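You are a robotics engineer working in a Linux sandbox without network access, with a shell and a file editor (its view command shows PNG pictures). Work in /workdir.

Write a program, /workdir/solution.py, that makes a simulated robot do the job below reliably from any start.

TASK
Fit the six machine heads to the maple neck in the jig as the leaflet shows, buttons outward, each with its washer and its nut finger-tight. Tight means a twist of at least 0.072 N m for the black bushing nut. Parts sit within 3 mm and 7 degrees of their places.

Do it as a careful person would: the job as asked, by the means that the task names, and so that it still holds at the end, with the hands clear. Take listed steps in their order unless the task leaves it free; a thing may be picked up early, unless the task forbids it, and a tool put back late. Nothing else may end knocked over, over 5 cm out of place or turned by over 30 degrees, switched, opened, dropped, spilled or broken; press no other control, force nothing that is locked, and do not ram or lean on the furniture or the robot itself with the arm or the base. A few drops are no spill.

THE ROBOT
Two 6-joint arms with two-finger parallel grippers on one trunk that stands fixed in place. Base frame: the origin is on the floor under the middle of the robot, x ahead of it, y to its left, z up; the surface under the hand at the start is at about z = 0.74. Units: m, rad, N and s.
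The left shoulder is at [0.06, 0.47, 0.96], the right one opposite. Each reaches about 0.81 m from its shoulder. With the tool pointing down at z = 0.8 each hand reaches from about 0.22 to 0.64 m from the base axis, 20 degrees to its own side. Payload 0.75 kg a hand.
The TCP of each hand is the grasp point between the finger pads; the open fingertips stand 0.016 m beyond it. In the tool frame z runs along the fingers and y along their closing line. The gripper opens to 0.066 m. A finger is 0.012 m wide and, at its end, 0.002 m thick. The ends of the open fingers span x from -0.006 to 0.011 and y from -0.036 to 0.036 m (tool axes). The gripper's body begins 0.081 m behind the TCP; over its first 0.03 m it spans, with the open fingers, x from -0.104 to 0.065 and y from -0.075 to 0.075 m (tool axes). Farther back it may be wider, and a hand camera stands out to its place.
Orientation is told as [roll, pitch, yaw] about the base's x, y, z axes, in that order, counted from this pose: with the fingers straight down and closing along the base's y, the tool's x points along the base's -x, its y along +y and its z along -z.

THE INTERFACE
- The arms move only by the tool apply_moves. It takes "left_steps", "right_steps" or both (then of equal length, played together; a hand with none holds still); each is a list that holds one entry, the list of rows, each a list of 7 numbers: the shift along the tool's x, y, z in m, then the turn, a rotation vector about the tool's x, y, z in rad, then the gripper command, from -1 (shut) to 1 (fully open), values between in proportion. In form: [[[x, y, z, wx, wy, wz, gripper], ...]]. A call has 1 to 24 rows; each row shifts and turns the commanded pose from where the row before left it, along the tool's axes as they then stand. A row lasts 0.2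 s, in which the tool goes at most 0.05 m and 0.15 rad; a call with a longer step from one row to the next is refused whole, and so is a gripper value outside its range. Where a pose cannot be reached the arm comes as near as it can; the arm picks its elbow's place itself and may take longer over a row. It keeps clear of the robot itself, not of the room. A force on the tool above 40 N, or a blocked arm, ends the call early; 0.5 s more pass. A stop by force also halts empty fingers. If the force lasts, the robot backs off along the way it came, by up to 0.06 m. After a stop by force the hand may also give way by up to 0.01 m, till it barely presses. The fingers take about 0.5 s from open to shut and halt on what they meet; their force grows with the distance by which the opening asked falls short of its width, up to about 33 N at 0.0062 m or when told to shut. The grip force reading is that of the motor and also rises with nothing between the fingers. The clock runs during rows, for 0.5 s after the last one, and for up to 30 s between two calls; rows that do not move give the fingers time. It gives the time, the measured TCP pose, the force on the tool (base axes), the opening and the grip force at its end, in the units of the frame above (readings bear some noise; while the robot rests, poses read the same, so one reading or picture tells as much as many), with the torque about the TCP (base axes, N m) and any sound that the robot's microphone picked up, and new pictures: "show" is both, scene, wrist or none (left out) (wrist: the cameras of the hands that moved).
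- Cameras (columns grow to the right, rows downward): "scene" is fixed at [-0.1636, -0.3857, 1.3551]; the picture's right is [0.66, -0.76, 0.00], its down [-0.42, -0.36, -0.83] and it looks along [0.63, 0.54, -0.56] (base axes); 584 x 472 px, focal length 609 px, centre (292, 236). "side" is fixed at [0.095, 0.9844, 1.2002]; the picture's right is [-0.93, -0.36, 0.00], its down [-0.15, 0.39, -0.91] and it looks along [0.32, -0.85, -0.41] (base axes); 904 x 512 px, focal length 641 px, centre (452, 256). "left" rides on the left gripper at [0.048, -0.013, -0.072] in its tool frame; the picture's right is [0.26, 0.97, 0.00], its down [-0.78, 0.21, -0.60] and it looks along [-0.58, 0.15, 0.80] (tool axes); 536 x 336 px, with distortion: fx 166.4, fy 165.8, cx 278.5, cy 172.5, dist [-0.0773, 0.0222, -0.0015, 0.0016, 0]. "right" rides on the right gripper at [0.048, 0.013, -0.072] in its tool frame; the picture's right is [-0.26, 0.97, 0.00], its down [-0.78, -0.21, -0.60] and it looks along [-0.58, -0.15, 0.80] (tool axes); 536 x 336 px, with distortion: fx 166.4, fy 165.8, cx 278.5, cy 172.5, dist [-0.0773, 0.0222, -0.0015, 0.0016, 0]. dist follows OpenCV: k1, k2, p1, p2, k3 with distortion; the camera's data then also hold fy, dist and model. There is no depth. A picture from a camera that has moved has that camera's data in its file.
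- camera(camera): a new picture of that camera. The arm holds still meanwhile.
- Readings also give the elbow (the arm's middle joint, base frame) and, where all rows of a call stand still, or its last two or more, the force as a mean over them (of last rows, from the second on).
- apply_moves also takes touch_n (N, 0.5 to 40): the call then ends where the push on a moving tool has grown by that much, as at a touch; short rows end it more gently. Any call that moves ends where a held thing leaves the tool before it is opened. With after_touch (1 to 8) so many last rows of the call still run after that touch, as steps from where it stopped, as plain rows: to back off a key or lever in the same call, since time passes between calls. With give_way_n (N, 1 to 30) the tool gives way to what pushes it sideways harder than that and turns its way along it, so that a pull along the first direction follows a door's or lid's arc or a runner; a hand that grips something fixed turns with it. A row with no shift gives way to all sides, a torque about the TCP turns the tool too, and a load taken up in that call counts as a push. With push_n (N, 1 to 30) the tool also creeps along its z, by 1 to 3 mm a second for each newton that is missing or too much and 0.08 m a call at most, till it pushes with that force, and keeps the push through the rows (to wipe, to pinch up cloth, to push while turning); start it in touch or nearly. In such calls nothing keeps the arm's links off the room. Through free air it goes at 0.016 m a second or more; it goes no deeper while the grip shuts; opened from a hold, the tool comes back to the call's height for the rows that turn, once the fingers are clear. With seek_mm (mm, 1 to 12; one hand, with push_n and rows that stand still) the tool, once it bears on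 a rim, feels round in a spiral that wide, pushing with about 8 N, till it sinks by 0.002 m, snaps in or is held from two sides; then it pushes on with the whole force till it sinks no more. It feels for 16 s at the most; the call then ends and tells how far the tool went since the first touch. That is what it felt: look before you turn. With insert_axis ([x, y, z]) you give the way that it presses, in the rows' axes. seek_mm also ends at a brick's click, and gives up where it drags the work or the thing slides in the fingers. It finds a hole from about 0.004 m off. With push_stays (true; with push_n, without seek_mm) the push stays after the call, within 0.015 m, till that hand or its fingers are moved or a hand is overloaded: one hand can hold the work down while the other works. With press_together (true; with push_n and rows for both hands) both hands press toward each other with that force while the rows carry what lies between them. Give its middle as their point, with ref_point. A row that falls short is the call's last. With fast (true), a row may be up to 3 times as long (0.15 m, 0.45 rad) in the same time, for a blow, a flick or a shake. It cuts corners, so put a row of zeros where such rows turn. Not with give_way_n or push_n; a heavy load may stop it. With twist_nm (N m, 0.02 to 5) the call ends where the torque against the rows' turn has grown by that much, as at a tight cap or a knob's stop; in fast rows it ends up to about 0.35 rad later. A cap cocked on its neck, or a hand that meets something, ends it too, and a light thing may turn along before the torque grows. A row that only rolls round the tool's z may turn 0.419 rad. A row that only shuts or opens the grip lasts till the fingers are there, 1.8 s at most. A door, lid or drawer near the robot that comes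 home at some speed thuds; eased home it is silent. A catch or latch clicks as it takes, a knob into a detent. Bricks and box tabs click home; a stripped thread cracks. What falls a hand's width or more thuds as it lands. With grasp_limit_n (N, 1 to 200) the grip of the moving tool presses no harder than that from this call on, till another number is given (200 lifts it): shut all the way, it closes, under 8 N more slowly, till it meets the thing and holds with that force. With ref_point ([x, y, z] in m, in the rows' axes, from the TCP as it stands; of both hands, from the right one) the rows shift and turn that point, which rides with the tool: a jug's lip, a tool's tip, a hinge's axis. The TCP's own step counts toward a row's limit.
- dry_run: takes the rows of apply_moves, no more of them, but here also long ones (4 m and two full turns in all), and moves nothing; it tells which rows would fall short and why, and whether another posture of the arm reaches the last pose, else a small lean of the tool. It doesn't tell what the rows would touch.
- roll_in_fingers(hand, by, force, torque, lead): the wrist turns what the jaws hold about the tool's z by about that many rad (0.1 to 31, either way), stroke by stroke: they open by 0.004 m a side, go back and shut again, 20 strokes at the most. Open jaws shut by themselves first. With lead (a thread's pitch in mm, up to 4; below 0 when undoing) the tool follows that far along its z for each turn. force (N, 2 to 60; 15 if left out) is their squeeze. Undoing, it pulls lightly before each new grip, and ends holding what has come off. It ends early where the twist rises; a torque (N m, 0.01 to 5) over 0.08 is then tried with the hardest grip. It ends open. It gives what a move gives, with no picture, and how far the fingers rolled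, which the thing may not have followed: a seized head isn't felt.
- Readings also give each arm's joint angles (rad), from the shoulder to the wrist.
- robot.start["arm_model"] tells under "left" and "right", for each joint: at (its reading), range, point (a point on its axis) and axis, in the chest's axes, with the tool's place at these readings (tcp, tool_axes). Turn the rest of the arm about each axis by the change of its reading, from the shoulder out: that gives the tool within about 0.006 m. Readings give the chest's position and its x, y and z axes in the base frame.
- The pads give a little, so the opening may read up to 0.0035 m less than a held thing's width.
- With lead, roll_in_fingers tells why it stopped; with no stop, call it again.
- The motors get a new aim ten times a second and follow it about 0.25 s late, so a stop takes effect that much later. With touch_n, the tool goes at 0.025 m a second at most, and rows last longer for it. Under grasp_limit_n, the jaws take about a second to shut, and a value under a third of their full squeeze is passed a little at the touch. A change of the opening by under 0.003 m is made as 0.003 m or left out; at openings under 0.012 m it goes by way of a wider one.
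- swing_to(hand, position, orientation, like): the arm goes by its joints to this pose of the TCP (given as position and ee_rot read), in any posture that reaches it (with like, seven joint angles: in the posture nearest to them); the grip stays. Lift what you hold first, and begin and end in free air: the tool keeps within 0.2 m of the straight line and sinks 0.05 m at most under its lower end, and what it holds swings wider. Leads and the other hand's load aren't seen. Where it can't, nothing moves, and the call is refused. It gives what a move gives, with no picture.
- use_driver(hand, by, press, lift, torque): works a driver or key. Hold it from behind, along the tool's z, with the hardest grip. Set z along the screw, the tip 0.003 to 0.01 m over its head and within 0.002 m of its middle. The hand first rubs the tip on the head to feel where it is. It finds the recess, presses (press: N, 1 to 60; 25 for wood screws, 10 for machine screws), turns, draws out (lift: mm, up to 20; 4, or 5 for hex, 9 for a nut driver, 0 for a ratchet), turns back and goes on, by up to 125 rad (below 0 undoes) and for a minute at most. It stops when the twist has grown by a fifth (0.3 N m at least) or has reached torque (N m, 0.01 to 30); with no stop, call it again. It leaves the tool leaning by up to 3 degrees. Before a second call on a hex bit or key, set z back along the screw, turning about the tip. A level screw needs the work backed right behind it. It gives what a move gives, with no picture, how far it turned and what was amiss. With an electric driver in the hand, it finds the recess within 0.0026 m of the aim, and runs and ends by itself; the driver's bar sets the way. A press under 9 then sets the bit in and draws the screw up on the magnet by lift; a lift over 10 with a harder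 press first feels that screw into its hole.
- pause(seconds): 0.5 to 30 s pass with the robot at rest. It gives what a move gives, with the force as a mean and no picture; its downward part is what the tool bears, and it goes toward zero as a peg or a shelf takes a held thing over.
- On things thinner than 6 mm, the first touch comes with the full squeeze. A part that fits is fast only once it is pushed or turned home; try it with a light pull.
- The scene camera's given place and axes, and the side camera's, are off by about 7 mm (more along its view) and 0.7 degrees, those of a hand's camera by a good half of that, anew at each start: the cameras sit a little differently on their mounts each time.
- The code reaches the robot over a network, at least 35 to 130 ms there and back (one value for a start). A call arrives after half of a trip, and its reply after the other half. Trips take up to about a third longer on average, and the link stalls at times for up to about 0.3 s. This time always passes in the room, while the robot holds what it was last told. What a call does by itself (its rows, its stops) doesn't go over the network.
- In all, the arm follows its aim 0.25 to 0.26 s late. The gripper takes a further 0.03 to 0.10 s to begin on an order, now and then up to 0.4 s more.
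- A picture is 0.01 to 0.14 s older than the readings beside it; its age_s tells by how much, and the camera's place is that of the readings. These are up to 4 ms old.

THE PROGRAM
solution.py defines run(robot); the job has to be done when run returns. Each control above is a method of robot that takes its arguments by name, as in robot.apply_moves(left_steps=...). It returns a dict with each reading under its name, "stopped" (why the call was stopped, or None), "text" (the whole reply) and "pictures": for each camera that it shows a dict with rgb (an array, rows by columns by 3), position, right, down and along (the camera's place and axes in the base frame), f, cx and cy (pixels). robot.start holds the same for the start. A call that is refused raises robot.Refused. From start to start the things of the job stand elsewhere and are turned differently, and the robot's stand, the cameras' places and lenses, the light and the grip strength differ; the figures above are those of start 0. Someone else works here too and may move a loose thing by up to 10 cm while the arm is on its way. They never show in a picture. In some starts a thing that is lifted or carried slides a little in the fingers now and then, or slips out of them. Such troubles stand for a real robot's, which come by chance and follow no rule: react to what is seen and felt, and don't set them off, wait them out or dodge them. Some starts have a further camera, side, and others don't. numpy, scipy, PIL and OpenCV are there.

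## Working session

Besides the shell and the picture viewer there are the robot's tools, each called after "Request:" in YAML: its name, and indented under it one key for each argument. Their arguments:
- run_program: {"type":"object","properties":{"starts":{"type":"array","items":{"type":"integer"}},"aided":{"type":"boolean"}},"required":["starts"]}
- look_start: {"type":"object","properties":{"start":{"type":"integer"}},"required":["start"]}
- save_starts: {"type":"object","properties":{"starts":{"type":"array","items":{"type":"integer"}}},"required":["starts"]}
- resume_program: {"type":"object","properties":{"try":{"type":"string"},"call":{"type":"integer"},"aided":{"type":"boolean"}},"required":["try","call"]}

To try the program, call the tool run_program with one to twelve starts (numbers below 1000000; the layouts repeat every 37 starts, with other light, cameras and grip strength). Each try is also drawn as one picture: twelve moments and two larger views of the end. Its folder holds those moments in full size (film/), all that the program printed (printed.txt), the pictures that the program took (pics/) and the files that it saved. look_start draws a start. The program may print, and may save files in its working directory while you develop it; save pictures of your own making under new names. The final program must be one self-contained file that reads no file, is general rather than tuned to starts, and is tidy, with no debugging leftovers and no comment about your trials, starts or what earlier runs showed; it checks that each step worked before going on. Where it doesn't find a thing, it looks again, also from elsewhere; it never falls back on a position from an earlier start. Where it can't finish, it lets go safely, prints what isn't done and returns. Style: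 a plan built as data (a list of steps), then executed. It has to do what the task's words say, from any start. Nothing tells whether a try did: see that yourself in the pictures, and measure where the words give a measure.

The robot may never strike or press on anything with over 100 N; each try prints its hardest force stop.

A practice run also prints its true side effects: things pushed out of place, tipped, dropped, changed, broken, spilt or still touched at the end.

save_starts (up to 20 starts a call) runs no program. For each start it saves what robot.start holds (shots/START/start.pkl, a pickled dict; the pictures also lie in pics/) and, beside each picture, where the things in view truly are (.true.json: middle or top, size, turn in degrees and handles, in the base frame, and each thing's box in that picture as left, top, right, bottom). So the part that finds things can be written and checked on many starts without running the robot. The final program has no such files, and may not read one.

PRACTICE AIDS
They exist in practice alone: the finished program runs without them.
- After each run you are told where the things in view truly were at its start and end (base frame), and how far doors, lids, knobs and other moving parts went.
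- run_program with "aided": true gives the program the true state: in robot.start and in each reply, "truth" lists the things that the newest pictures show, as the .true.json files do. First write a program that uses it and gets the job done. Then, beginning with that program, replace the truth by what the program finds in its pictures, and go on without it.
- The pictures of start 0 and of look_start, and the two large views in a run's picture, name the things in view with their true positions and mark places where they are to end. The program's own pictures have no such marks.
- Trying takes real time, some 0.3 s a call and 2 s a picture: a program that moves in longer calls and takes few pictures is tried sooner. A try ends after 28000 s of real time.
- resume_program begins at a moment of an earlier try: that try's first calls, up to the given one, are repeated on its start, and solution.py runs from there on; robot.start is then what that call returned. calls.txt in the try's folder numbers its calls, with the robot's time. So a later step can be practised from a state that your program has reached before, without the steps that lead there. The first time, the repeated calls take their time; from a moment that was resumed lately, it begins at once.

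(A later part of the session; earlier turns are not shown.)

```bash
cd /workdir && wc -l src/*.py && cat build.sh && cat exp.py && ls runs
```

```text
  105 src/a_base.py
  254 src/b_arm.py
  228 src/c_view.py
  202 src/d_parts.py
   86 src/d_partsneck.py
  112 src/e_cell.py
  173 src/f_plan.py
  221 src/g_job.py
  102 src/h_neck.py
  144 src/i_posts.py
 1627 total
#!/bin/bash
# build.sh [exp file]: lib.py for offline use; solution.py = lib + devtools + experiment
cd /workdir; cat src/*.py devtools.py > lib.py
if [ -n "$1" ]; then cat lib.py $1 > solution.py; else cat src/*.py > solution.py; fi
python3 -m py_compile solution.py
def run(robot):
    robot=record(robot)
    j=load_state(robot,'/workdir/runs/016_start0/lowered.pkl');j.neck.pose=frame(REST_TOP*UP);j.parked={j.arms[0]}
    j.loose=[p for p in j.loose if p.kind is not WASHER or p.place[1]>.2]
    for k in (3,4,0,1,5):j.fitted[WASHER.name,k]=Part(WASHER,frame(POSTS[k]+.038*UP))
    arm=j.arms[1];v=arm.look()
    for k in range(6):j.seen_on_post(v,WASHER,k,WASHER_SEAT)
    for k in (3,0):
        for n in range(2):
            arm=j.press_washer(k)
            if j.washer_lies(arm,k):break
    j.fit_washer(2)
    save_state(j,'washers')
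    others=[p for p in j.loose if p.kind is NUT and not .1<p.place[1]<.3]
    for p in others:p.kind=NUT._replace(name='x')
    for k,t in ((2,None),(1,42),(4,None)):
        try:
            s=j.start_nut(k);save_state(j,f'started{k}')
            j.extra=0 if t is None else 9*(np.abs(TILTS-t*DEG)>.01)[:,None]
            j.run_nut(k,s)
        except Setback as e:log('SETBACK',e);j.look_round(np.array([-.1,.2,0]))
003_start0
004_start0
005_start0
006_start0
007_start0
008_start0
009_start10
009_start12
009_start23
009_start26
009_start32
009_start7
010_start0
011_start0
012_start0
013_start0
014_start0
015_start0
016_start0
017_start0
018_start0
019_start0
020_start0
021_start0
022_start0
023_start0
```

```bash
cd /workdir && cat src/a_base.py src/b_arm.py
```

```text
"""Fit six machine heads, the neck, six washers and six nuts in the jig.

Lengths are in metres and angles in radians. Places are given in the jig's frame: its origin lies on the
bench under the middle of the white plate, x points away from the robot, y toward the heel rest, z up.
"""
import functools
import itertools
from collections import namedtuple
from dataclasses import dataclass

import cv2
import numpy as np
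from scipy.ndimage import gaussian_filter1d, map_coordinates

MM = 1e-3
DEG = np.pi / 180
UP = np.array([0.0, 0.0, 1.0])
BENCH_Z = 0.74


class Setback(Exception):
    """A step did not work out; it may be tried again."""


# ---------------------------------------------------------------------------------------------- geometry

def rot(vector):
    return cv2.Rodrigues(np.asarray(vector, float))[0]


def rotvec(matrix):
    skew = np.array([matrix[2, 1] - matrix[1, 2], matrix[0, 2] - matrix[2, 0], matrix[1, 0] - matrix[0, 1]]) / 2
    sine, cosine = np.linalg.norm(skew), (np.trace(matrix) - 1) / 2
    if cosine < -0.99:
        return cv2.Rodrigues(np.ascontiguousarray(matrix))[0].ravel()
    return skew if sine < 1e-12 else skew * np.arctan2(sine, cosine) / sine


def rot_y(angle):
    c, s = np.cos(angle), np.sin(angle)
    return np.array([[c, 0, s], [0, 1.0, 0], [-s, 0, c]])


def rot_z(angle):
    c, s = np.cos(angle), np.sin(angle)
    return np.array([[c, -s, 0], [s, c, 0], [0, 0, 1.0]])


def frame(place=(0, 0, 0), axes=None):
    pose = np.eye(4)
    pose[:3, 3] = place
    if axes is not None:
        pose[:3, :3] = axes
    return pose


def inverse(pose):
    return frame(-pose[:3, :3].T @ pose[:3, 3], pose[:3, :3].T)


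def apply(pose, points):
    return np.asarray(points, float) @ pose[:3, :3].T + pose[:3, 3]


def twist(six):
    return frame(six[:3], rot(six[3:6]))


def untwist(pose):
    return np.r_[pose[:3, 3], rotvec(pose[:3, :3])]


def shifted(pose, by):
    return frame(pose[:3, 3] + by, pose[:3, :3])


def between(a, b, share):
    turn = rotvec(a[:3, :3].T @ b[:3, :3])
    return frame(a[:3, 3] + share * (b[:3, 3] - a[:3, 3]), a[:3, :3] @ rot(share * turn))


def wrap(angle, period=2 * np.pi):
    return (angle + period / 2) % period - period / 2


def unit(vector):
    return vector / np.linalg.norm(vector, axis=-1, keepdims=True)


def heading_of(vector):
    return np.arctan2(vector[1], vector[0])


def along(heading):
    return np.array([np.cos(heading), np.sin(heading), 0.0])


FINGERS_DOWN = np.diag([-1.0, 1.0, -1.0])


def hand_axes(heading, tilt=0.0):
    """Tool axes with a level closing line and the fingers leaning by `tilt` toward `heading`."""
    return rot_z(heading) @ rot_y(-tilt) @ FINGERS_DOWN


# -------------------------------------------------------------------------------------------------- arms

JOINTS = [0, 1, 3, 4, 5, 6]
UPPER_ARM, FOREARM, WRIST_TO_TCP = np.array([0.05955, 0.0, 0.3]), 0.3, 0.1997
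TCP_TO_TIPS = frame([3.3 * MM, 0, 15.7 * MM])
FULL_OPENING = 0.066
LOWEST = np.array([-3.0, -1.7, 0.33, -2.9, -1.75, -2.98])
HIGHEST = np.array([3.0, 1.195, 2.9, 2.9, 2.12, 2.98])
NOTICED = np.array([1.0, 2.0, 2.5, 2.0, 2.0, 2.0]) * 1e-3      # joint steps below this count as standing still
STIFFNESS = 170.0                                              # N m per rad of lead, for the first three joints


def wrist_reach(q):
    return abs(0.306 * np.sin(q[1] + 0.196) + FOREARM * np.sin(q[1] + q[2]))


class Arm:
    """One arm: its kinematics, its calibration and closed-loop moves of the point between its fingertips."""

    def __init__(self, robot, side):
        self.robot, self.side = robot, side
        mirror = 1.0 if side == "left" else -1.0
        self.signs = np.array([-mirror, 1, 1, -mirror, 1, -mirror])
        self.shoulder = np.array(robot.start["arm_model"][side]["point"][1]) + robot.start["chest position"]
        view, right = unit(np.array([-0.5765, 0.1532 * mirror, 0.8026])), np.array([0.2568 * mirror, 0.9665, 0])
        right = unit(right - view * (right @ view))
        self.mount = frame([0.048, -0.013 * mirror, -0.072], np.array([right, np.cross(view, right), view]).T)
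        self.errors = np.zeros(18)                  # joint zeros, camera mount, shoulder
        self.base = frame([0, 0, -BENCH_Z])         # from the robot's base frame to the jig's
        self.opening, self.load = FULL_OPENING, 0.0
        self.read(robot.start)
        self.lead = self.dead_band(self.q)[0]       # how far the motors' aim is ahead of the readings

    # Kinematics of the readings, in the robot's base frame.

    def forward(self, q, jacobian=False):
        q = q * self.signs
        waist = rot_z(q[0])
        elbow = self.shoulder + waist @ rot_y(q[1]) @ UPPER_ARM
        forearm = waist @ rot_y(q[1] + q[2])
        wrist = elbow + forearm[:, 2] * FOREARM
        rolled = forearm @ rot_z(q[3])
        axes = rolled @ rot_y(q[4]) @ rot_z(q[5])
        tcp = wrist + axes[:, 2] * WRIST_TO_TCP
        if not jacobian:
            return frame(tcp, axes)
        pins = np.array([UP, waist[:, 1], waist[:, 1], forearm[:, 2], rolled[:, 1], axes[:, 2]]) * self.signs[:, None]
        levers = tcp - np.array([self.shoulder, self.shoulder, elbow, wrist, wrist, wrist])
        return np.vstack([np.cross(pins, levers).T, pins.T])

    def backward(self, tcp):
        wrist = tcp[:3, 3] - tcp[:3, 2] * WRIST_TO_TCP - self.shoulder
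        upper, crook = np.linalg.norm(UPPER_ARM), np.arctan2(UPPER_ARM[0], UPPER_ARM[2])
        cosine = (wrist @ wrist - upper ** 2 - FOREARM ** 2) / (2 * upper * FOREARM)
        if abs(cosine) > 1:
            return None
        bend, waist = np.arccos(cosine), heading_of(wrist)
        lift = (np.arctan2(np.hypot(*wrist[:2]), wrist[2]) - crook
                - np.arctan2(FOREARM * np.sin(bend), upper + FOREARM * cosine))
        rest = (rot_z(waist) @ rot_y(lift + bend + crook)).T @ tcp[:3, :3]
        return self.signs * [waist, lift, bend + crook, np.arctan2(rest[1, 2], rest[0, 2]),
                             np.arccos(np.clip(rest[2, 2], -1, 1)), np.arctan2(rest[2, 1], -rest[2, 0])]

    def read(self, reply):
        self.reply = reply
        roll, pitch, yaw = reply[self.side + "_ee_rot"]
        axes = rot_z(yaw) @ rot_y(pitch) @ rot([roll, 0, 0]) @ FINGERS_DOWN
        q = np.array(reply[self.side + "_joint angles"])[JOINTS]
        rough = self.forward(q)
        miss = np.r_[reply[self.side + "_position"] - rough[:3, 3], rotvec(axes @ rough[:3, :3].T)]
        weights = np.array([10, 10, 10, 1, 1, 1.0])
        system = np.vstack([self.forward(q, True) * weights[:, None], np.eye(6)])
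        self.q = q + np.linalg.lstsq(system, np.r_[miss * weights, np.zeros(6)], rcond=None)[0]
        self.width = reply[self.side + "_gripper_width"]

    # Calibrated poses, in the jig's frame.

    def footing(self, errors):
        return frame(self.shoulder) @ twist(errors[12:]) @ frame(-self.shoulder)

    def camera_pose(self, q, errors, base):
        return base @ self.footing(errors) @ self.forward(q + errors[:6]) @ self.mount @ twist(errors[6:12])

    def pose_at(self, q):
        return self.base @ self.footing(self.errors) @ self.forward(q + self.errors[:6]) @ TCP_TO_TIPS

    @property
    def pose(self):
        return self.pose_at(self.q)

    @property
    def root(self):
        return apply(self.base, self.shoulder)

    def solve(self, pose, slack=0.0):
        """The joint readings that put the fingertips at `pose`, or None where it is out of reach."""
        q = self.backward(inverse(self.base @ self.footing(self.errors)) @ pose @ inverse(TCP_TO_TIPS))
        if q is None:
            return None
        q = wrap(q - self.errors[:6])
        fits = (q >= LOWEST - slack).all() and (q <= HIGHEST + slack).all() and q[4] > 0.12 - slack
        return q if fits else None

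    def joints_for(self, pose):
        q = self.solve(pose, slack=0.025)
        if q is None:
            raise Setback(f"the {self.side} hand does not reach {np.round(pose[:3, 3], 3)}")
        return q

    # Moves.

    def dead_band(self, q):
        """The middle and the half width of the range of leads in which friction holds each joint still."""
        reach, load = wrist_reach(q), self.load
        return (np.array([0, -44 * reach - 2.0 * load, -6 - 0.9 * load, 0, -4, 0]) * 1e-3,
                np.array([2.4, 2.5 + 25 * reach + 0.7 * load, 5.5, 2.6, 3.5, 2.4]) * 1e-3)

    def efforts(self):
        """The torques of the first three motors beyond the arm's own weight, from the force reading."""
        slopes, lever = self.forward(self.q, True), -WRIST_TO_TCP * self.forward(self.q)[:3, 2]
        force = self.reply.get(self.side + "_mean force") if not self.reply.get("stopped") else None
        return (slopes[:3].T + np.cross(slopes[3:].T, lever))[:3] @ (force or self.reply[self.side + "_ft_force"])

    def rows(self, aims):
        grip = 2 * self.opening / FULL_OPENING - 1
        poses = [self.forward(q) for q in [self.q + self.lead, *aims]]
        return [[*map(float, untwist(inverse(a) @ b)), float(grip)] for a, b in zip(poses, poses[1:])]

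    def took(self, reply, aim, free):
        """Take in a reply. In free air the joints' dead bands tell how far the aim can be from the readings."""
        before = self.q
        self.read(reply)
        self.lead = aim - self.q
        (droop, friction), moved = self.dead_band(self.q), self.q - before
        if reply["stopped"]:
            self.lead = droop - np.r_[self.efforts() / STIFFNESS, 0, 0, 0] + self.load * np.array([0, 2.0, 0.9, 0, 0, 0]) * 1e-3
        elif free:
            sliding = np.abs(moved) > 3 * NOTICED
            self.lead += 0.4 * sliding * (droop + friction * np.sign(moved) - self.lead)
            self.lead = np.clip(self.lead, droop - friction - 0.008, droop + friction + 0.008)

    def play(self, aims, free=True, look=False, **options):
        """Send the motors through `aims`, one a row."""
        aims = list(aims)
        while aims:
            batch, aims = aims[:24], aims[24:]
            show = {"show": "wrist"} if look and not aims else {}
            reply = self.robot.apply_moves(**{self.side + "_steps": [self.rows(batch)]}, **show, **options)
            self.took(reply, batch[-1], free)
            if reply["stopped"]:
                break
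        return self.reply["stopped"]

    def line(self, goals, stride, start=None):
        """Joint readings along straight lines through the fingertip poses `goals`."""
        path = [self.q if start is None else start]
        for goal in goals:
            first, start, last = path[-1], self.pose_at(path[-1]), self.joints_for(goal)
            step = untwist(inverse(start) @ goal)
            count = int(np.ceil(max(np.linalg.norm(step[:3]) / stride, np.linalg.norm(step[3:]) / 0.1, 1e-3)))
            for share in np.arange(1, count + 1) / count:
                q = self.solve(between(start, goal, share), slack=0.025)
                path.append(first + share * (last - first) if q is None else q)
        return path[1:]

    def arc(self, end, height):
        """Joint readings on the joints' direct way to `end`, kept above `height`."""
        lever, path = np.abs(end - self.q), []
        count = int(np.ceil(max(lever @ [0.6, 0.5, 0.3, 0.15, 0.15, 0] / 0.045, lever[3:].sum() / 0.13, 1e-3)))
        for q in np.linspace(self.q, end, count + 1)[1:]:
            pose = self.pose_at(q)
            raised = self.solve(shifted(pose, max(0.0, height - pose[2, 3]) * UP))
            path.append(q if raised is None or np.abs(raised - q).max() > 0.8 else raised)
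        return path

    def aims_along(self, path):
        """Aims that lead through the joint readings `path`, each pushed ahead by the friction to be met."""
        droop, friction = self.dead_band(self.q)
        aims, anchor, push = [], self.q.copy(), np.clip((self.lead - droop) / friction, -1, 1)
        for q in path:
            moving, (droop, friction) = np.abs(q - anchor) > NOTICED, self.dead_band(q)
            push, anchor = np.where(moving, np.sign(q - anchor), push), np.where(moving, q, anchor)
            aims.append(q + droop + push * friction)
        return self.in_rows(aims)

    def in_rows(self, aims):
        """Keep aims within the joints' ranges and split steps that are too long for one row."""
        rows, last = [], self.q + self.lead
        for aim in aims:
            aim = np.clip(aim, LOWEST - 0.06, HIGHEST + 0.025)
            step = untwist(inverse(self.forward(last)) @ self.forward(aim))
            count = int(max(np.linalg.norm(step[:3]) / 0.045, np.linalg.norm(step[3:]) / 0.135)) + 1
            rows += list(np.linspace(last, aim, count + 1)[1:])
            last = aim
        return rows

    def follow(self, path, rest=0, **options):
        aims = self.aims_along(path)
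        return self.play(aims + aims[-1:] * rest, **options)

    def move(self, *goals, stride=0.03, **options):
        return self.follow(self.line(goals, stride), **options)

    def hold(self, rows=1, **options):
        return self.play([self.q + self.lead] * rows, **options)

    def settle(self, goal, across=0.6 * MM, height=2.0 * MM, turn=1.0 * DEG, tries=10):
        """Close in on `goal` until the readings say that the fingertips are there."""
        target = self.joints_for(goal)
        for _ in range(tries):
            pose = self.pose
            miss, askew = goal[:3, 3] - pose[:3, 3], rotvec(goal[:3, :3] @ pose[:3, :3].T)
            if np.hypot(*miss[:2]) < across and abs(miss[2]) < height and np.linalg.norm(askew) < turn:
                return True
            step = self.fewest_joints(target - self.q, across, height, turn)
            droop, friction = self.dead_band(self.q)
            aim = self.q + np.where(step != 0, step + droop + friction * np.sign(step),
                                    np.clip(self.lead, droop - 0.5 * friction, droop + 0.5 * friction))
            stuck = self.q
            self.play(self.in_rows([aim]))
            refused = (step != 0) & ((self.q - stuck) * np.sign(step) < 0.3 * np.abs(step))
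            self.lead -= refused * np.sign(step) * 0.3 * friction
        return False

    def fewest_joints(self, miss, across, height, turn):
        """The joint step that best makes up for the joint error `miss`, counting each joint that moves as a risk."""
        weights = 1 / np.array([across, across, height, turn, turn, turn])
        effect = self.forward(self.q, True) * weights[:, None]
        wanted, scatter = effect @ miss, np.sum((effect * NOTICED) ** 2, axis=0)
        options = []
        for used in itertools.product((False, True), repeat=6):
            used, step = np.array(used), np.zeros(6)
            if used.any():
                part = effect[:, used]
                step[used] = np.linalg.solve(part.T @ part + 200 * np.eye(used.sum()), part.T @ wanted)
                options.append((np.sum((wanted - effect @ step) ** 2) + 0.3 * scatter[used].sum(), step))
        return min(options, key=lambda option: option[0])[1]

    def grip(self, opening, force=None, **options):
        self.opening = opening
        if force:
            options["grasp_limit_n"] = force
        self.hold(free=False, **options)
        return self.width

    def look(self):
        """A picture from the hand's camera, taken at rest."""
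        self.hold(2, free=False, look=True)
        return self.seen()

    def seen(self):
        return View(self.reply["pictures"][self.side], self)
```

```bash
cd /workdir && cat src/g_job.py src/i_posts.py
```

```text
# ------------------------------------------------------------------------------------ finding and carrying

SEATS = [frame(pocket - np.sign(pocket[0]) * np.array([2 * MM, 0, 0]) + POCKET_FLOOR * UP, rot_z(0.0 if pocket[0] > 0 else np.pi))
         for pocket in POCKETS]
POSTS = [seat[:3, 3] * [1, 1, 0] for seat in SEATS]
WASHER_SEAT, NUT_SEAT, THREAD_START, ROUND_POST, POST_TOP = 38 * MM, 40 * MM, 46.2 * MM, 53.5 * MM, 59 * MM
TURNING_HEIGHT, NUT_OPENING, TIGHTENING_GRIP = 42.5 * MM, 23 * MM, 27
START_STEPS, STROKE_STEPS = (2, 4, 8, 12), (2, 4, 6, 8, 12, 16, 24)
SURVEY = [(-0.13, 0.6), (-0.13, 0.44), (0.05, 0.4), (-0.13, 0.28), (0.05, 0.18), (-0.13, 0.12), (-0.13, -0.02), (-0.11, -0.14), (0.06, -0.12)]
BENCH_X, BENCH_Y = np.arange(-0.25, 0.17, 1.25 * MM), np.arange(-0.23, 0.69, 1.25 * MM)
SPOTS = [np.array([x, y, 0.0]) for x in (-0.125, -0.105, -0.085) for y in np.arange(-0.15, 0.4, 0.015)]
RELAY_PRICE = 3.0


def blocks_of(part):
    return [apply(part.pose, piece.corners) for piece in part.kind.pieces if not piece.hole]


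def lowest_tip(arm):
    return min(apply(arm.pose, finger_corners(arm.width, side)[:4])[:, 2].min() for side in (-1, 1))


class Job(Cell):
    """What is known of the parts, and the steps that fit them."""

    def __init__(self, robot):
        super().__init__(robot)
        self.loose, self.fitted, self.neck = [], {}, None
        self.hand = None                            # the arm that holds a part, the part and its pose in the fingers

    def survey(self):
        self.views += [self.look_at([x, y, 0]) for x, y in SURVEY]
        self.loose = find_parts(self.views, BENCH_X, BENCH_Y)
        self.find_neck(self.views)

    def look_round(self, place):
        """Look again at the bench round `place`, and take what is seen there for what was known."""
        views = [self.look_at(np.clip(place * [1, 1, 0] + [0, y, 0], [-0.13, -0.14, 0], [0.06, 0.6, 0])) for y in (-0.06, 0.06)]
        seen = find_parts(views, BENCH_X, BENCH_Y[np.abs(BENCH_Y - place[1]) < 0.2])
        seen = [part for part in seen if not any(np.hypot(*(part.place - done.place)[:2]) < 0.02 for done in self.fitted.values())]
        self.loose = seen + [part for part in self.loose if np.hypot(*(part.place - place)[:2]) > 0.05
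                             and not any(np.hypot(*(part.place - other.place)[:2]) < 0.012 for other in seen)]

    def ground(self, *without):
        trunk = apply(self.arms[0].base, slab(-0.1, 0.175, -0.7, 0.7, 0.84))
        parts = [part for part in [*self.loose, *self.fitted.values(), self.neck] if part and part not in without]
        return Ground(FIXTURES + [trunk] + [block for part in parts for block in blocks_of(part)])

    def free_spots(self, kind, ground, count=6):
        """Clear places on the bench that both hands reach well."""
        room = np.vstack([prism(ring(radius), 0) for radius in (0, 8, 15, 22 if kind is HEAD else 18)])
        spots = sorted(SPOTS, key=lambda spot: max(np.linalg.norm(spot - arm.root) for arm in self.arms) + 0.05 * min(ground.crowding(spot + room), 99))
        chosen = []
        for spot in spots:
            if all(np.linalg.norm(spot - other) > 0.028 for other in chosen):
                chosen.append(spot)
        return chosen[:count]

    def plan_carry(self, kind, target, leaving):
        """The best way to get a loose part to `target`; it may first lead to a spot where the part is handed over or turned."""
        taking = {(arm, part): grip_costs(arm, kind, part.place * [1, 1, 0], self.ground(part))
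                  for part in self.loose if part.kind is kind for arm in self.arms}
        if not taking:
            raise Setback(f"no loose {kind.name} is known")
        options = [best_carry(arm, part, costs, target, leaving[arm]) for (arm, part), costs in taking.items()]
        if cheapest(options).cost > RELAY_PRICE + min(costs.min() for costs in leaving.values()) + 1.0:
            ground = self.ground()
            for spot in self.free_spots(kind, ground):
                there = {arm: grip_costs(arm, kind, spot, ground) for arm in self.arms}
                for yaw in HEADINGS[::2] if kind is HEAD else [0.0]:
                    laid = Part(kind, frame(spot, rot_z(yaw)))
                    onward = cheapest([best_carry(arm, laid, there[arm], target, leaving[arm]) for arm in self.arms]).cost
                    onward += RELAY_PRICE + ground.crowding(np.vstack(blocks_of(laid)) * [1, 1, 0])
                    first = cheapest([best_carry(arm, part, costs, laid.pose, there[arm]) for (arm, part), costs in taking.items()])
                    options.append(first._replace(cost=first.cost + onward))
        carry = cheapest(options)
        log('carry', kind.name, round(carry.cost, 1), carry.arm.side, round(carry.tilt / DEG), round(carry.heading / DEG), round(wrap(carry.turn) / DEG), mm(carry.part.place), mm(carry.target))
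        if carry.cost == np.inf:
            raise Setback(f"no {kind.name} can be brought there")
        return carry

    def fetch(self, kind, target, leaving=None):
        """Pick up a part that is to go to the pose `target`; gives the axes that the part is to have there."""
        leaving = leaving or {arm: grip_costs(arm, kind, target[:3, 3], self.ground()) for arm in self.arms}
        for _ in range(3):
            carry = self.plan_carry(kind, target, leaving)
            yaw = carry.part.yaw
            self.take(carry)
            if kind is not HEAD:
                yaw = carry.part.yaw + wrap(carry.heading - heading_of(np.cross(carry.arm.pose[:3, 1], UP)))
            goal = frame(carry.target, rot_z(yaw + carry.turn))
            if np.array_equal(carry.target, target[:3, 3]):
                return goal[:3, :3]
            self.lay_down(goal)
        raise Setback(f"the {kind.name} does not come within reach")

    def relocate(self, part, view, radius=7 * MM):
        score, pose = seek(view, part, radius, (-0.1, 0.0, 0.1) if part.kind.period else (0.0,))
        found = fit_part([view], Part(part.kind, pose), ON_BENCH * [1, 1, 0.2, 1, 1, 1])
        log('  hover', mm(found.place - part.place), round(score, 2), round(found.quality, 2))
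        if found.quality < 0.5:
            self.look_round(part.place)
            raise Setback(f"the {part.kind.name} is not where it was")
        part.pose, part.quality = found.pose, found.quality

    def touch_down(self, arm, goal):
        """Lower the fingertips at `goal` until they stand on what is under them."""
        arm.move(shifted(goal, -1.5 * MM * UP), stride=0.002, free=False)
        for _ in range(4):
            before = arm.pose[2, 3]
            arm.move(shifted(goal, (before - goal[2, 3] - 3 * MM) * UP), stride=0.002, free=False, rest=1, look=True)
            log('  touch', mm(arm.pose[:3, 3] - goal[:3, 3]), np.round(arm.efforts(), 1))
            if before - arm.pose[2, 3] < 0.4 * MM:
                return
        raise Setback("the fingers do not find the bench")

    def take(self, carry):
        arm, part, yaw = carry.arm, carry.part, carry.part.yaw
        kind, grip = part.kind, GRIPS[part.kind.name]
        part.pose = frame(part.place * [1, 1, 0], rot_z(yaw))

        def goal():
            heading = carry.heading + (wrap(part.yaw - yaw) if kind is HEAD else wrap(part.yaw - carry.heading, kind.period) if kind is NUT else 0)
            return grip_pose(kind, part.place, heading, carry.tilt)

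        arm.opening = grip.opening
        above = self.snap(arm, shifted(goal(), (HOVER + 8 * MM * (kind is HEAD)) * UP))
        self.relocate(part, above)
        for height in (HOVER - 8 * MM, 10 * MM, 4 * MM):
            arm.move(shifted(goal(), height * UP), stride=0.005)
        if kind is HEAD:
            arm.move(goal(), stride=0.002, free=False)
            part.pose = fit_part([above, arm.look()], part, ON_BENCH * [0.3, 0.3, 2, 1, 1, 0.2], spans=(2, 1.5, 1)).pose
        for attempt in range(3 * (kind is not HEAD)):
            arm.settle(shifted(goal(), 4 * MM * UP), across=1.0 * MM, height=2.5 * MM, turn=2 * DEG, tries=3)
            self.touch_down(arm, goal())
            sight = unit(part.place - above.pose[:3, 3])
            part.pose = shifted(part.pose, sight * (lowest_tip(arm) - part.place[2]) / sight[2])
            found = fit_part([arm.seen()], part, ON_BENCH * [0.15, 0.15, 0.2, 1, 1, 0.2], spans=(2, 1.5, 1))
            log('  near', mm(found.place - part.place), round(found.quality, 2))
            part.pose = found.pose if found.quality > 0.6 else part.pose
            miss = (inverse(goal()) @ arm.pose)[:3, 3]
            if abs(miss[0]) < 1.6 * MM * np.cos(carry.tilt) and abs(miss[1]) < 2.5 * MM or attempt == 2:
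                break
            arm.move(shifted(goal(), 5 * MM * UP), stride=0.003)
        width = arm.grip(0.0, force=grip.force)
        held = inverse(arm.pose) @ part.pose
        log('  gripped', mm(width), mm(held[:3, 3]))
        held[1, 3] = 0.0
        if abs(width - grip.width) > 2 * MM:
            arm.grip(grip.opening)
            raise Setback(f"the fingers missed the {kind.name}")
        self.loose.remove(part)
        self.hand = (arm, part, held)

    def bring(self, pose):
        """Carry the held part to `pose`, and look how it sits in the fingers."""
        arm, part, held = self.hand
        return self.inspect(self.snap(arm, pose @ inverse(held)))

    def inspect(self, view):
        """Take the held part's pose in the fingers from the view; tells whether the view shows it."""
        arm, part, held = self.hand
        if arm.width < GRIPS[part.kind.name].width - 3 * MM:
            raise Setback(f"the {part.kind.name} slipped out of the fingers")
        fingers = [apply(view.tips, finger_corners(view.width, side, 0.04)) for side in (-1, 1)]
        best = Part(part.kind, view.tips @ held)
        for slide in np.array([0, -3, 3, -6, 6]) * MM:
            spread = np.r_[1.5 * MM, 0.1 * MM, 0.3 * MM, 0.02, 0.2 if part.kind is WASHER else 0.03, 0.03]
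            seen = fit_part([view], Part(part.kind, view.tips @ shifted(held, [slide, 0, 0])), spread, axes=view.tips[:3, :3], hidden_by=fingers)
            best = seen if seen.quality > best.quality + 0.1 else best
            if best.quality > 0.75:
                break
        log('  in hand', mm((inverse(view.tips) @ best.pose - held)[:3, 3]), np.round(rotvec(view.tips[:3, :3].T @ best.pose[:3, :3] @ held[:3, :3].T) / DEG), round(best.quality, 2), mm(arm.width))
        if best.quality > 0.65:
            seen = inverse(view.tips) @ best.pose
            self.hand = (arm, part, frame(seen[:3, 3], held[:3, :3]) if part.kind is WASHER else seen)
        return best.quality > 0.65

    def holding_at(self, pose, rise=0.0):
        """The fingertips' pose that has the held part `rise` above `pose`."""
        return shifted(pose @ inverse(self.hand[2]), rise * UP)

    def let_go(self, pose):
        (arm, part, _), self.hand = self.hand, None
        part.pose = pose
        arm.grip(GRIPS[part.kind.name].opening)
        return part

    def lay_down(self, pose):
        arm = self.hand[0]
        self.bring(shifted(pose, 0.02 * UP))
        arm.move(self.holding_at(pose, 5 * MM), stride=0.005)
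        self.touch_down(arm, self.holding_at(pose))
        placed = arm.pose @ self.hand[2]
        self.loose.append(self.let_go(frame(placed[:3, 3] * [1, 1, 0], rot_z(heading_of(placed[:, 0])))))
        self.rise(arm, 0.075)

    def seat_head(self, index):
        seat = SEATS[index]
        self.fetch(HEAD, seat)
        arm = self.hand[0]
        self.bring(shifted(seat, 0.02 * UP))
        arm.move(self.holding_at(seat, 8 * MM), stride=0.004)
        arm.settle(self.holding_at(seat, 7 * MM), across=0.45 * MM, turn=0.7 * DEG)
        miss = lambda: mm(untwist(inverse(seat) @ arm.pose @ self.hand[2]) * [1, 1, 1, .0573, .0573, .0573])
        log('  above', miss())
        arm.move(self.holding_at(seat, -2 * MM), stride=0.002, free=False)
        log('  down', miss())
        for radius in (1.0 * MM, 1.6 * MM, 2.2 * MM):
            if (arm.pose @ self.hand[2])[2, 3] < POCKET_FLOOR + 1.5 * MM:
                break
            arm.move(*[self.holding_at(seat @ frame(radius * along(t), rot_z(2 * DEG * np.sin(1.5 * t))), -3 * MM) for t in np.linspace(0, 4 * np.pi, 20)],
                     self.holding_at(seat, -2 * MM), free=False)
            log('  wiggled', miss())
        self.fitted[HEAD.name, index] = self.let_go(seat)
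        low = arm.look()
        self.rise(arm, 0.075)
        seen = fit_part([low, arm.look()], Part(HEAD._replace(pieces=head_pieces(3.5)), seat), ANY_WAY)
        log('  seated?', mm(untwist(inverse(seat) @ seen.pose) * [1, 1, 1, .0573, .0573, .0573]), round(seen.quality, 2))

    # Washers and nuts.

    def post_costs(self, kind, index, height):
        """For each arm, the cost of each tilt and heading of the hand with a part `height` up the post."""
        ground = self.ground(*[self.fitted.get((each.name, index)) for each in (HEAD, WASHER, NUT)])
        return {arm: grip_costs(arm, kind, POSTS[index] + height * UP, ground) for arm in self.arms}

    def slip_over(self, pose):
        """Pass the held ring over the post at `pose` and centre it there, clear above the threaded sleeve."""
        arm = self.hand[0]
        self.bring(shifted(pose, (POST_TOP + 16 * MM) * UP))
        arm.move(self.holding_at(pose, POST_TOP + 6 * MM), stride=0.004)
        arm.settle(self.holding_at(pose, POST_TOP + 5 * MM), across=0.8 * MM, height=2.5 * MM, turn=1.5 * DEG, tries=6)
        arm.move(self.holding_at(pose, ROUND_POST + MM), stride=0.003, free=False)
        log('  over', mm((arm.pose @ self.hand[2] - pose)[:3, 3]), np.round(arm.efforts(), 1))
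        arm.settle(self.holding_at(pose, ROUND_POST), across=0.45 * MM, turn=1.0 * DEG, tries=6)
        log('  centred', mm((arm.pose @ self.hand[2] - pose)[:3, 3]), np.round(arm.efforts(), 1))

    def seen_on_post(self, view, kind, index, height, doubt=0.3 * MM):
        """The part as the view shows it about `height` up the post."""
        shaft = [prism(ring(4.5), height / MM + kind.height / MM, 47.5) + POSTS[index], prism(ring(3.0), 47.5, 59) + POSTS[index]]
        spread = np.r_[0.7 * MM, 0.7 * MM, doubt, 0.02, 0.02, 0.3]
        tries = [fit_part([view], Part(kind, frame(POSTS[index] + height * UP, rot_z(yaw))), spread, (2, 1.5, 1), hidden_by=shaft * (kind is WASHER))
                 for yaw in ((0.0, 0.35, 0.7) if kind is NUT else (0.0,))]
        part = max(tries, key=lambda part: part.quality)
        log('  on post', kind.name, mm(part.place - POSTS[index]), round(part.yaw / DEG), round(part.quality, 2), tru(view.arm, kind.name, part.place))
        return part

    def washer_lies(self, arm, index):
        self.rise(arm, 0.075)
        return self.seen_on_post(arm.look(), WASHER, index, WASHER_SEAT).quality > 0.7

    def press_washer(self, index):
        """Work a washer that hangs on the sleeve's shoulder down with the half-shut fingers."""
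        costs = self.post_costs(NUT, index, NUT_SEAT + MM)
        arm = min(self.arms, key=lambda arm: costs[arm].min())
        i, j = np.unravel_index(costs[arm].argmin(), costs[arm].shape)
        pose = grip_pose(NUT, POSTS[index], HEADINGS[j], TILTS[i])
        arm.opening = 12.5 * MM
        self.travel(arm, shifted(pose, (POST_TOP + 5 * MM) * UP), height=0.07)
        arm.move(shifted(pose, ROUND_POST * UP), stride=0.003)
        arm.settle(shifted(pose, ROUND_POST * UP), across=0.6 * MM, height=2.5 * MM, turn=2 * DEG, tries=4)
        arm.move(shifted(pose, (NUT_SEAT + 3 * MM) * UP), stride=0.002, free=False, look=True)
        log('  pressed', mm((arm.pose - pose)[:3, 3]), np.round(arm.efforts(), 1), tru(arm, 'washer', POSTS[index]))
        arm.move(*[shifted(pose, 1.5 * MM * along(t) + (NUT_SEAT + MM) * UP) for t in np.linspace(0, 4 * np.pi, 16)], shifted(pose, (NUT_SEAT + MM) * UP), free=False, look=True)
        log('  wiggled', mm((arm.pose - pose)[:3, 3]), np.round(arm.efforts(), 1), tru(arm, 'washer', POSTS[index]))
        arm.move(shifted(pose, ROUND_POST * UP), stride=0.003, free=False)
        arm.opening = GRIPS[WASHER.name].opening
        return arm

    def fit_washer(self, index):
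        seat = frame(POSTS[index] + WASHER_SEAT * UP)
        axes = self.fetch(WASHER, seat, self.post_costs(WASHER, index, THREAD_START))
        arm = self.hand[0]
        self.slip_over(frame(POSTS[index], axes))
        self.fitted[WASHER.name, index] = self.let_go(seat)
        for _ in range(3):
            if self.washer_lies(arm, index):
                return
            arm = self.press_washer(index)
        raise Setback("the washer does not lie flat")

    def start_nut(self, index):
        """Set a nut on the sleeve and turn it until a light pull shows that the thread has it."""
        poses = self.post_costs(NUT, index, THREAD_START - 2 * MM)
        strokes = {arm: np.array([stroke_costs(costs, steps) + 6 / steps for steps in START_STEPS]) for arm, costs in poses.items()}
        axes = self.fetch(NUT, frame(POSTS[index] + NUT_SEAT * UP), {arm: costs.min(0) for arm, costs in strokes.items()})
        arm, first = self.hand[0], frame(POSTS[index], axes)
        hand = self.holding_at(first)
        i, j = np.abs(TILTS - np.arccos(-hand[2, 2])).argmin(), np.abs(wrap(HEADINGS - heading_of(np.cross(hand[:3, 1], UP)))).argmin()
        stroke = START_STEPS[strokes[arm][:, i, j].argmin()] * HEADINGS[1]
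        way = [first @ frame(axes=rot_z(-turn)) for turn in np.linspace(0, stroke, 2 + int(stroke / 0.08))]
        self.slip_over(first)
        arm.grip(0.0, force=200)
        where = lambda: (mm((arm.pose @ self.hand[2] - first)[:3, 3]), np.round(arm.efforts(), 1), mm(arm.width), tru(arm, 'nut', POSTS[index] + NUT_SEAT * UP))
        for radius in np.array([0, 1.2, 2.0, 1.2]) * MM:
            arm.move(self.holding_at(first, THREAD_START - 2.5 * MM), stride=0.002, free=False)
            if radius:
                arm.move(*[self.holding_at(shifted(first, radius * (1 - t / 16) * along(t)), THREAD_START - 2.5 * MM) for t in np.linspace(0, 4 * np.pi, 16)], free=False)
            arm.look(); log('  down', *where())
            arm.move(*[self.holding_at(pose, THREAD_START - 2.5 * MM) for pose in way], free=False)
            arm.look(); log('  turned', round(stroke / DEG), *where())
            low = arm.pose[2, 3]
            arm.move(self.holding_at(way[-1], THREAD_START + 4.5 * MM), stride=0.002, free=False)
            arm.look(); log('  pulled', *where())
            if arm.pose[2, 3] - low < 2.8 * MM:
                arm.move(self.holding_at(way[-1], THREAD_START), stride=0.002, free=False)
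                self.fitted[NUT.name, index] = self.let_go(shifted(way[-1], THREAD_START * UP))
                return stroke
            arm.move(*[self.holding_at(pose, THREAD_START + 5 * MM) for pose in way[::-1]])
            arm.settle(self.holding_at(first, THREAD_START + 5 * MM), across=0.45 * MM, tries=5)
        raise Setback("the thread does not take the nut")

    def run_nut(self, index, turned=0.0):
        """Turn the nut down stroke by stroke, until the fingers begin to ride over its corners."""
        post, nut, step = POSTS[index] + TURNING_HEIGHT * UP, self.fitted[NUT.name, index], HEADINGS[1]
        options = [(costs.min(), arm, steps, *np.unravel_index(costs.argmin(), costs.shape))
                   for arm, poses in self.post_costs(NUT, index, TURNING_HEIGHT).items()
                   for steps in STROKE_STEPS for costs in [stroke_costs(poses, steps) + 12 / steps + self.__dict__.get('extra', 0)]]
        price, arm, steps, i, j = cheapest(options)
        log('strokes', round(price, 1), arm.side, steps * 7.5, round(TILTS[i] / DEG), round(HEADINGS[j] / DEG))
        if price == np.inf:
            raise Setback("the nut is out of reach")

        def at(turn):
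            return grip_pose(NUT, post, HEADINGS[j] - turn, TILTS[i])

        def sweep(start, end):
            return [at(turn) for turn in np.linspace(start, end, 2 + int(abs(end - start) / 0.099))[1:]]

        def flats():
            """The first turn in the stroke at which the pads lie on two flats."""
            return min((HEADINGS[j] - nut.yaw + step) % NUT.period - step, steps * step) % NUT.period

        arm.opening = NUT_OPENING
        self.travel(arm, shifted(at(0.0), 0.025 * UP), height=0.068)
        arm.move(at(0.0), stride=0.004)
        here = 0.0
        while turned < 8 * 2 * np.pi:
            careful = turned > 5.2 * 2 * np.pi
            start = (HEADINGS[j] - nut.yaw + step) % NUT.period - step
            start = max(0.0, start) if start < (steps - 2) * step else 0.0
            arm.move(*sweep(here, start), free=False)
            miss = mm((arm.pose - at(start))[:3, 3])
            arm.settle(at(start), across=1.5 * MM, height=1.5 * MM, turn=2 * DEG, tries=4)
            miss2 = mm((arm.pose - at(start))[:3, 3])
            widths, here = [arm.grip(0.0, force=TIGHTENING_GRIP)], start
            ends = np.arange(start + step, (steps + 0.5) * step, step) if careful else [steps * step]
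            for end in ends:
                arm.move(*sweep(here, end), free=False, look=True)
                widths, here = widths + [arm.width], end
                if widths[-1] > min(widths) + 0.55 * MM:
                    break
            log(f'  {turned / 2 / np.pi:.2f}', round(start / DEG), round(here / DEG), miss, miss2, mm((arm.pose - at(here))[:3, 3]), mm(widths), arm.reply[arm.side + '_torque'][2], tru(arm, 'nut', post), arm.reply['stopped'] or '')
            arm.grip(NUT_OPENING)
            if not 12 * MM < min(widths) < 15.8 * MM:
                continue
            if careful and min(widths) < 13.7 * MM and widths[-1] > min(widths) + 0.55 * MM:
                break
            turned += here - start
            nut.pose = nut.pose @ frame(axes=rot_z(start - here))
        self.rise(arm, 0.075)
        self.seen_on_post(arm.look(), NUT, index, NUT_SEAT, 2 * MM)
```

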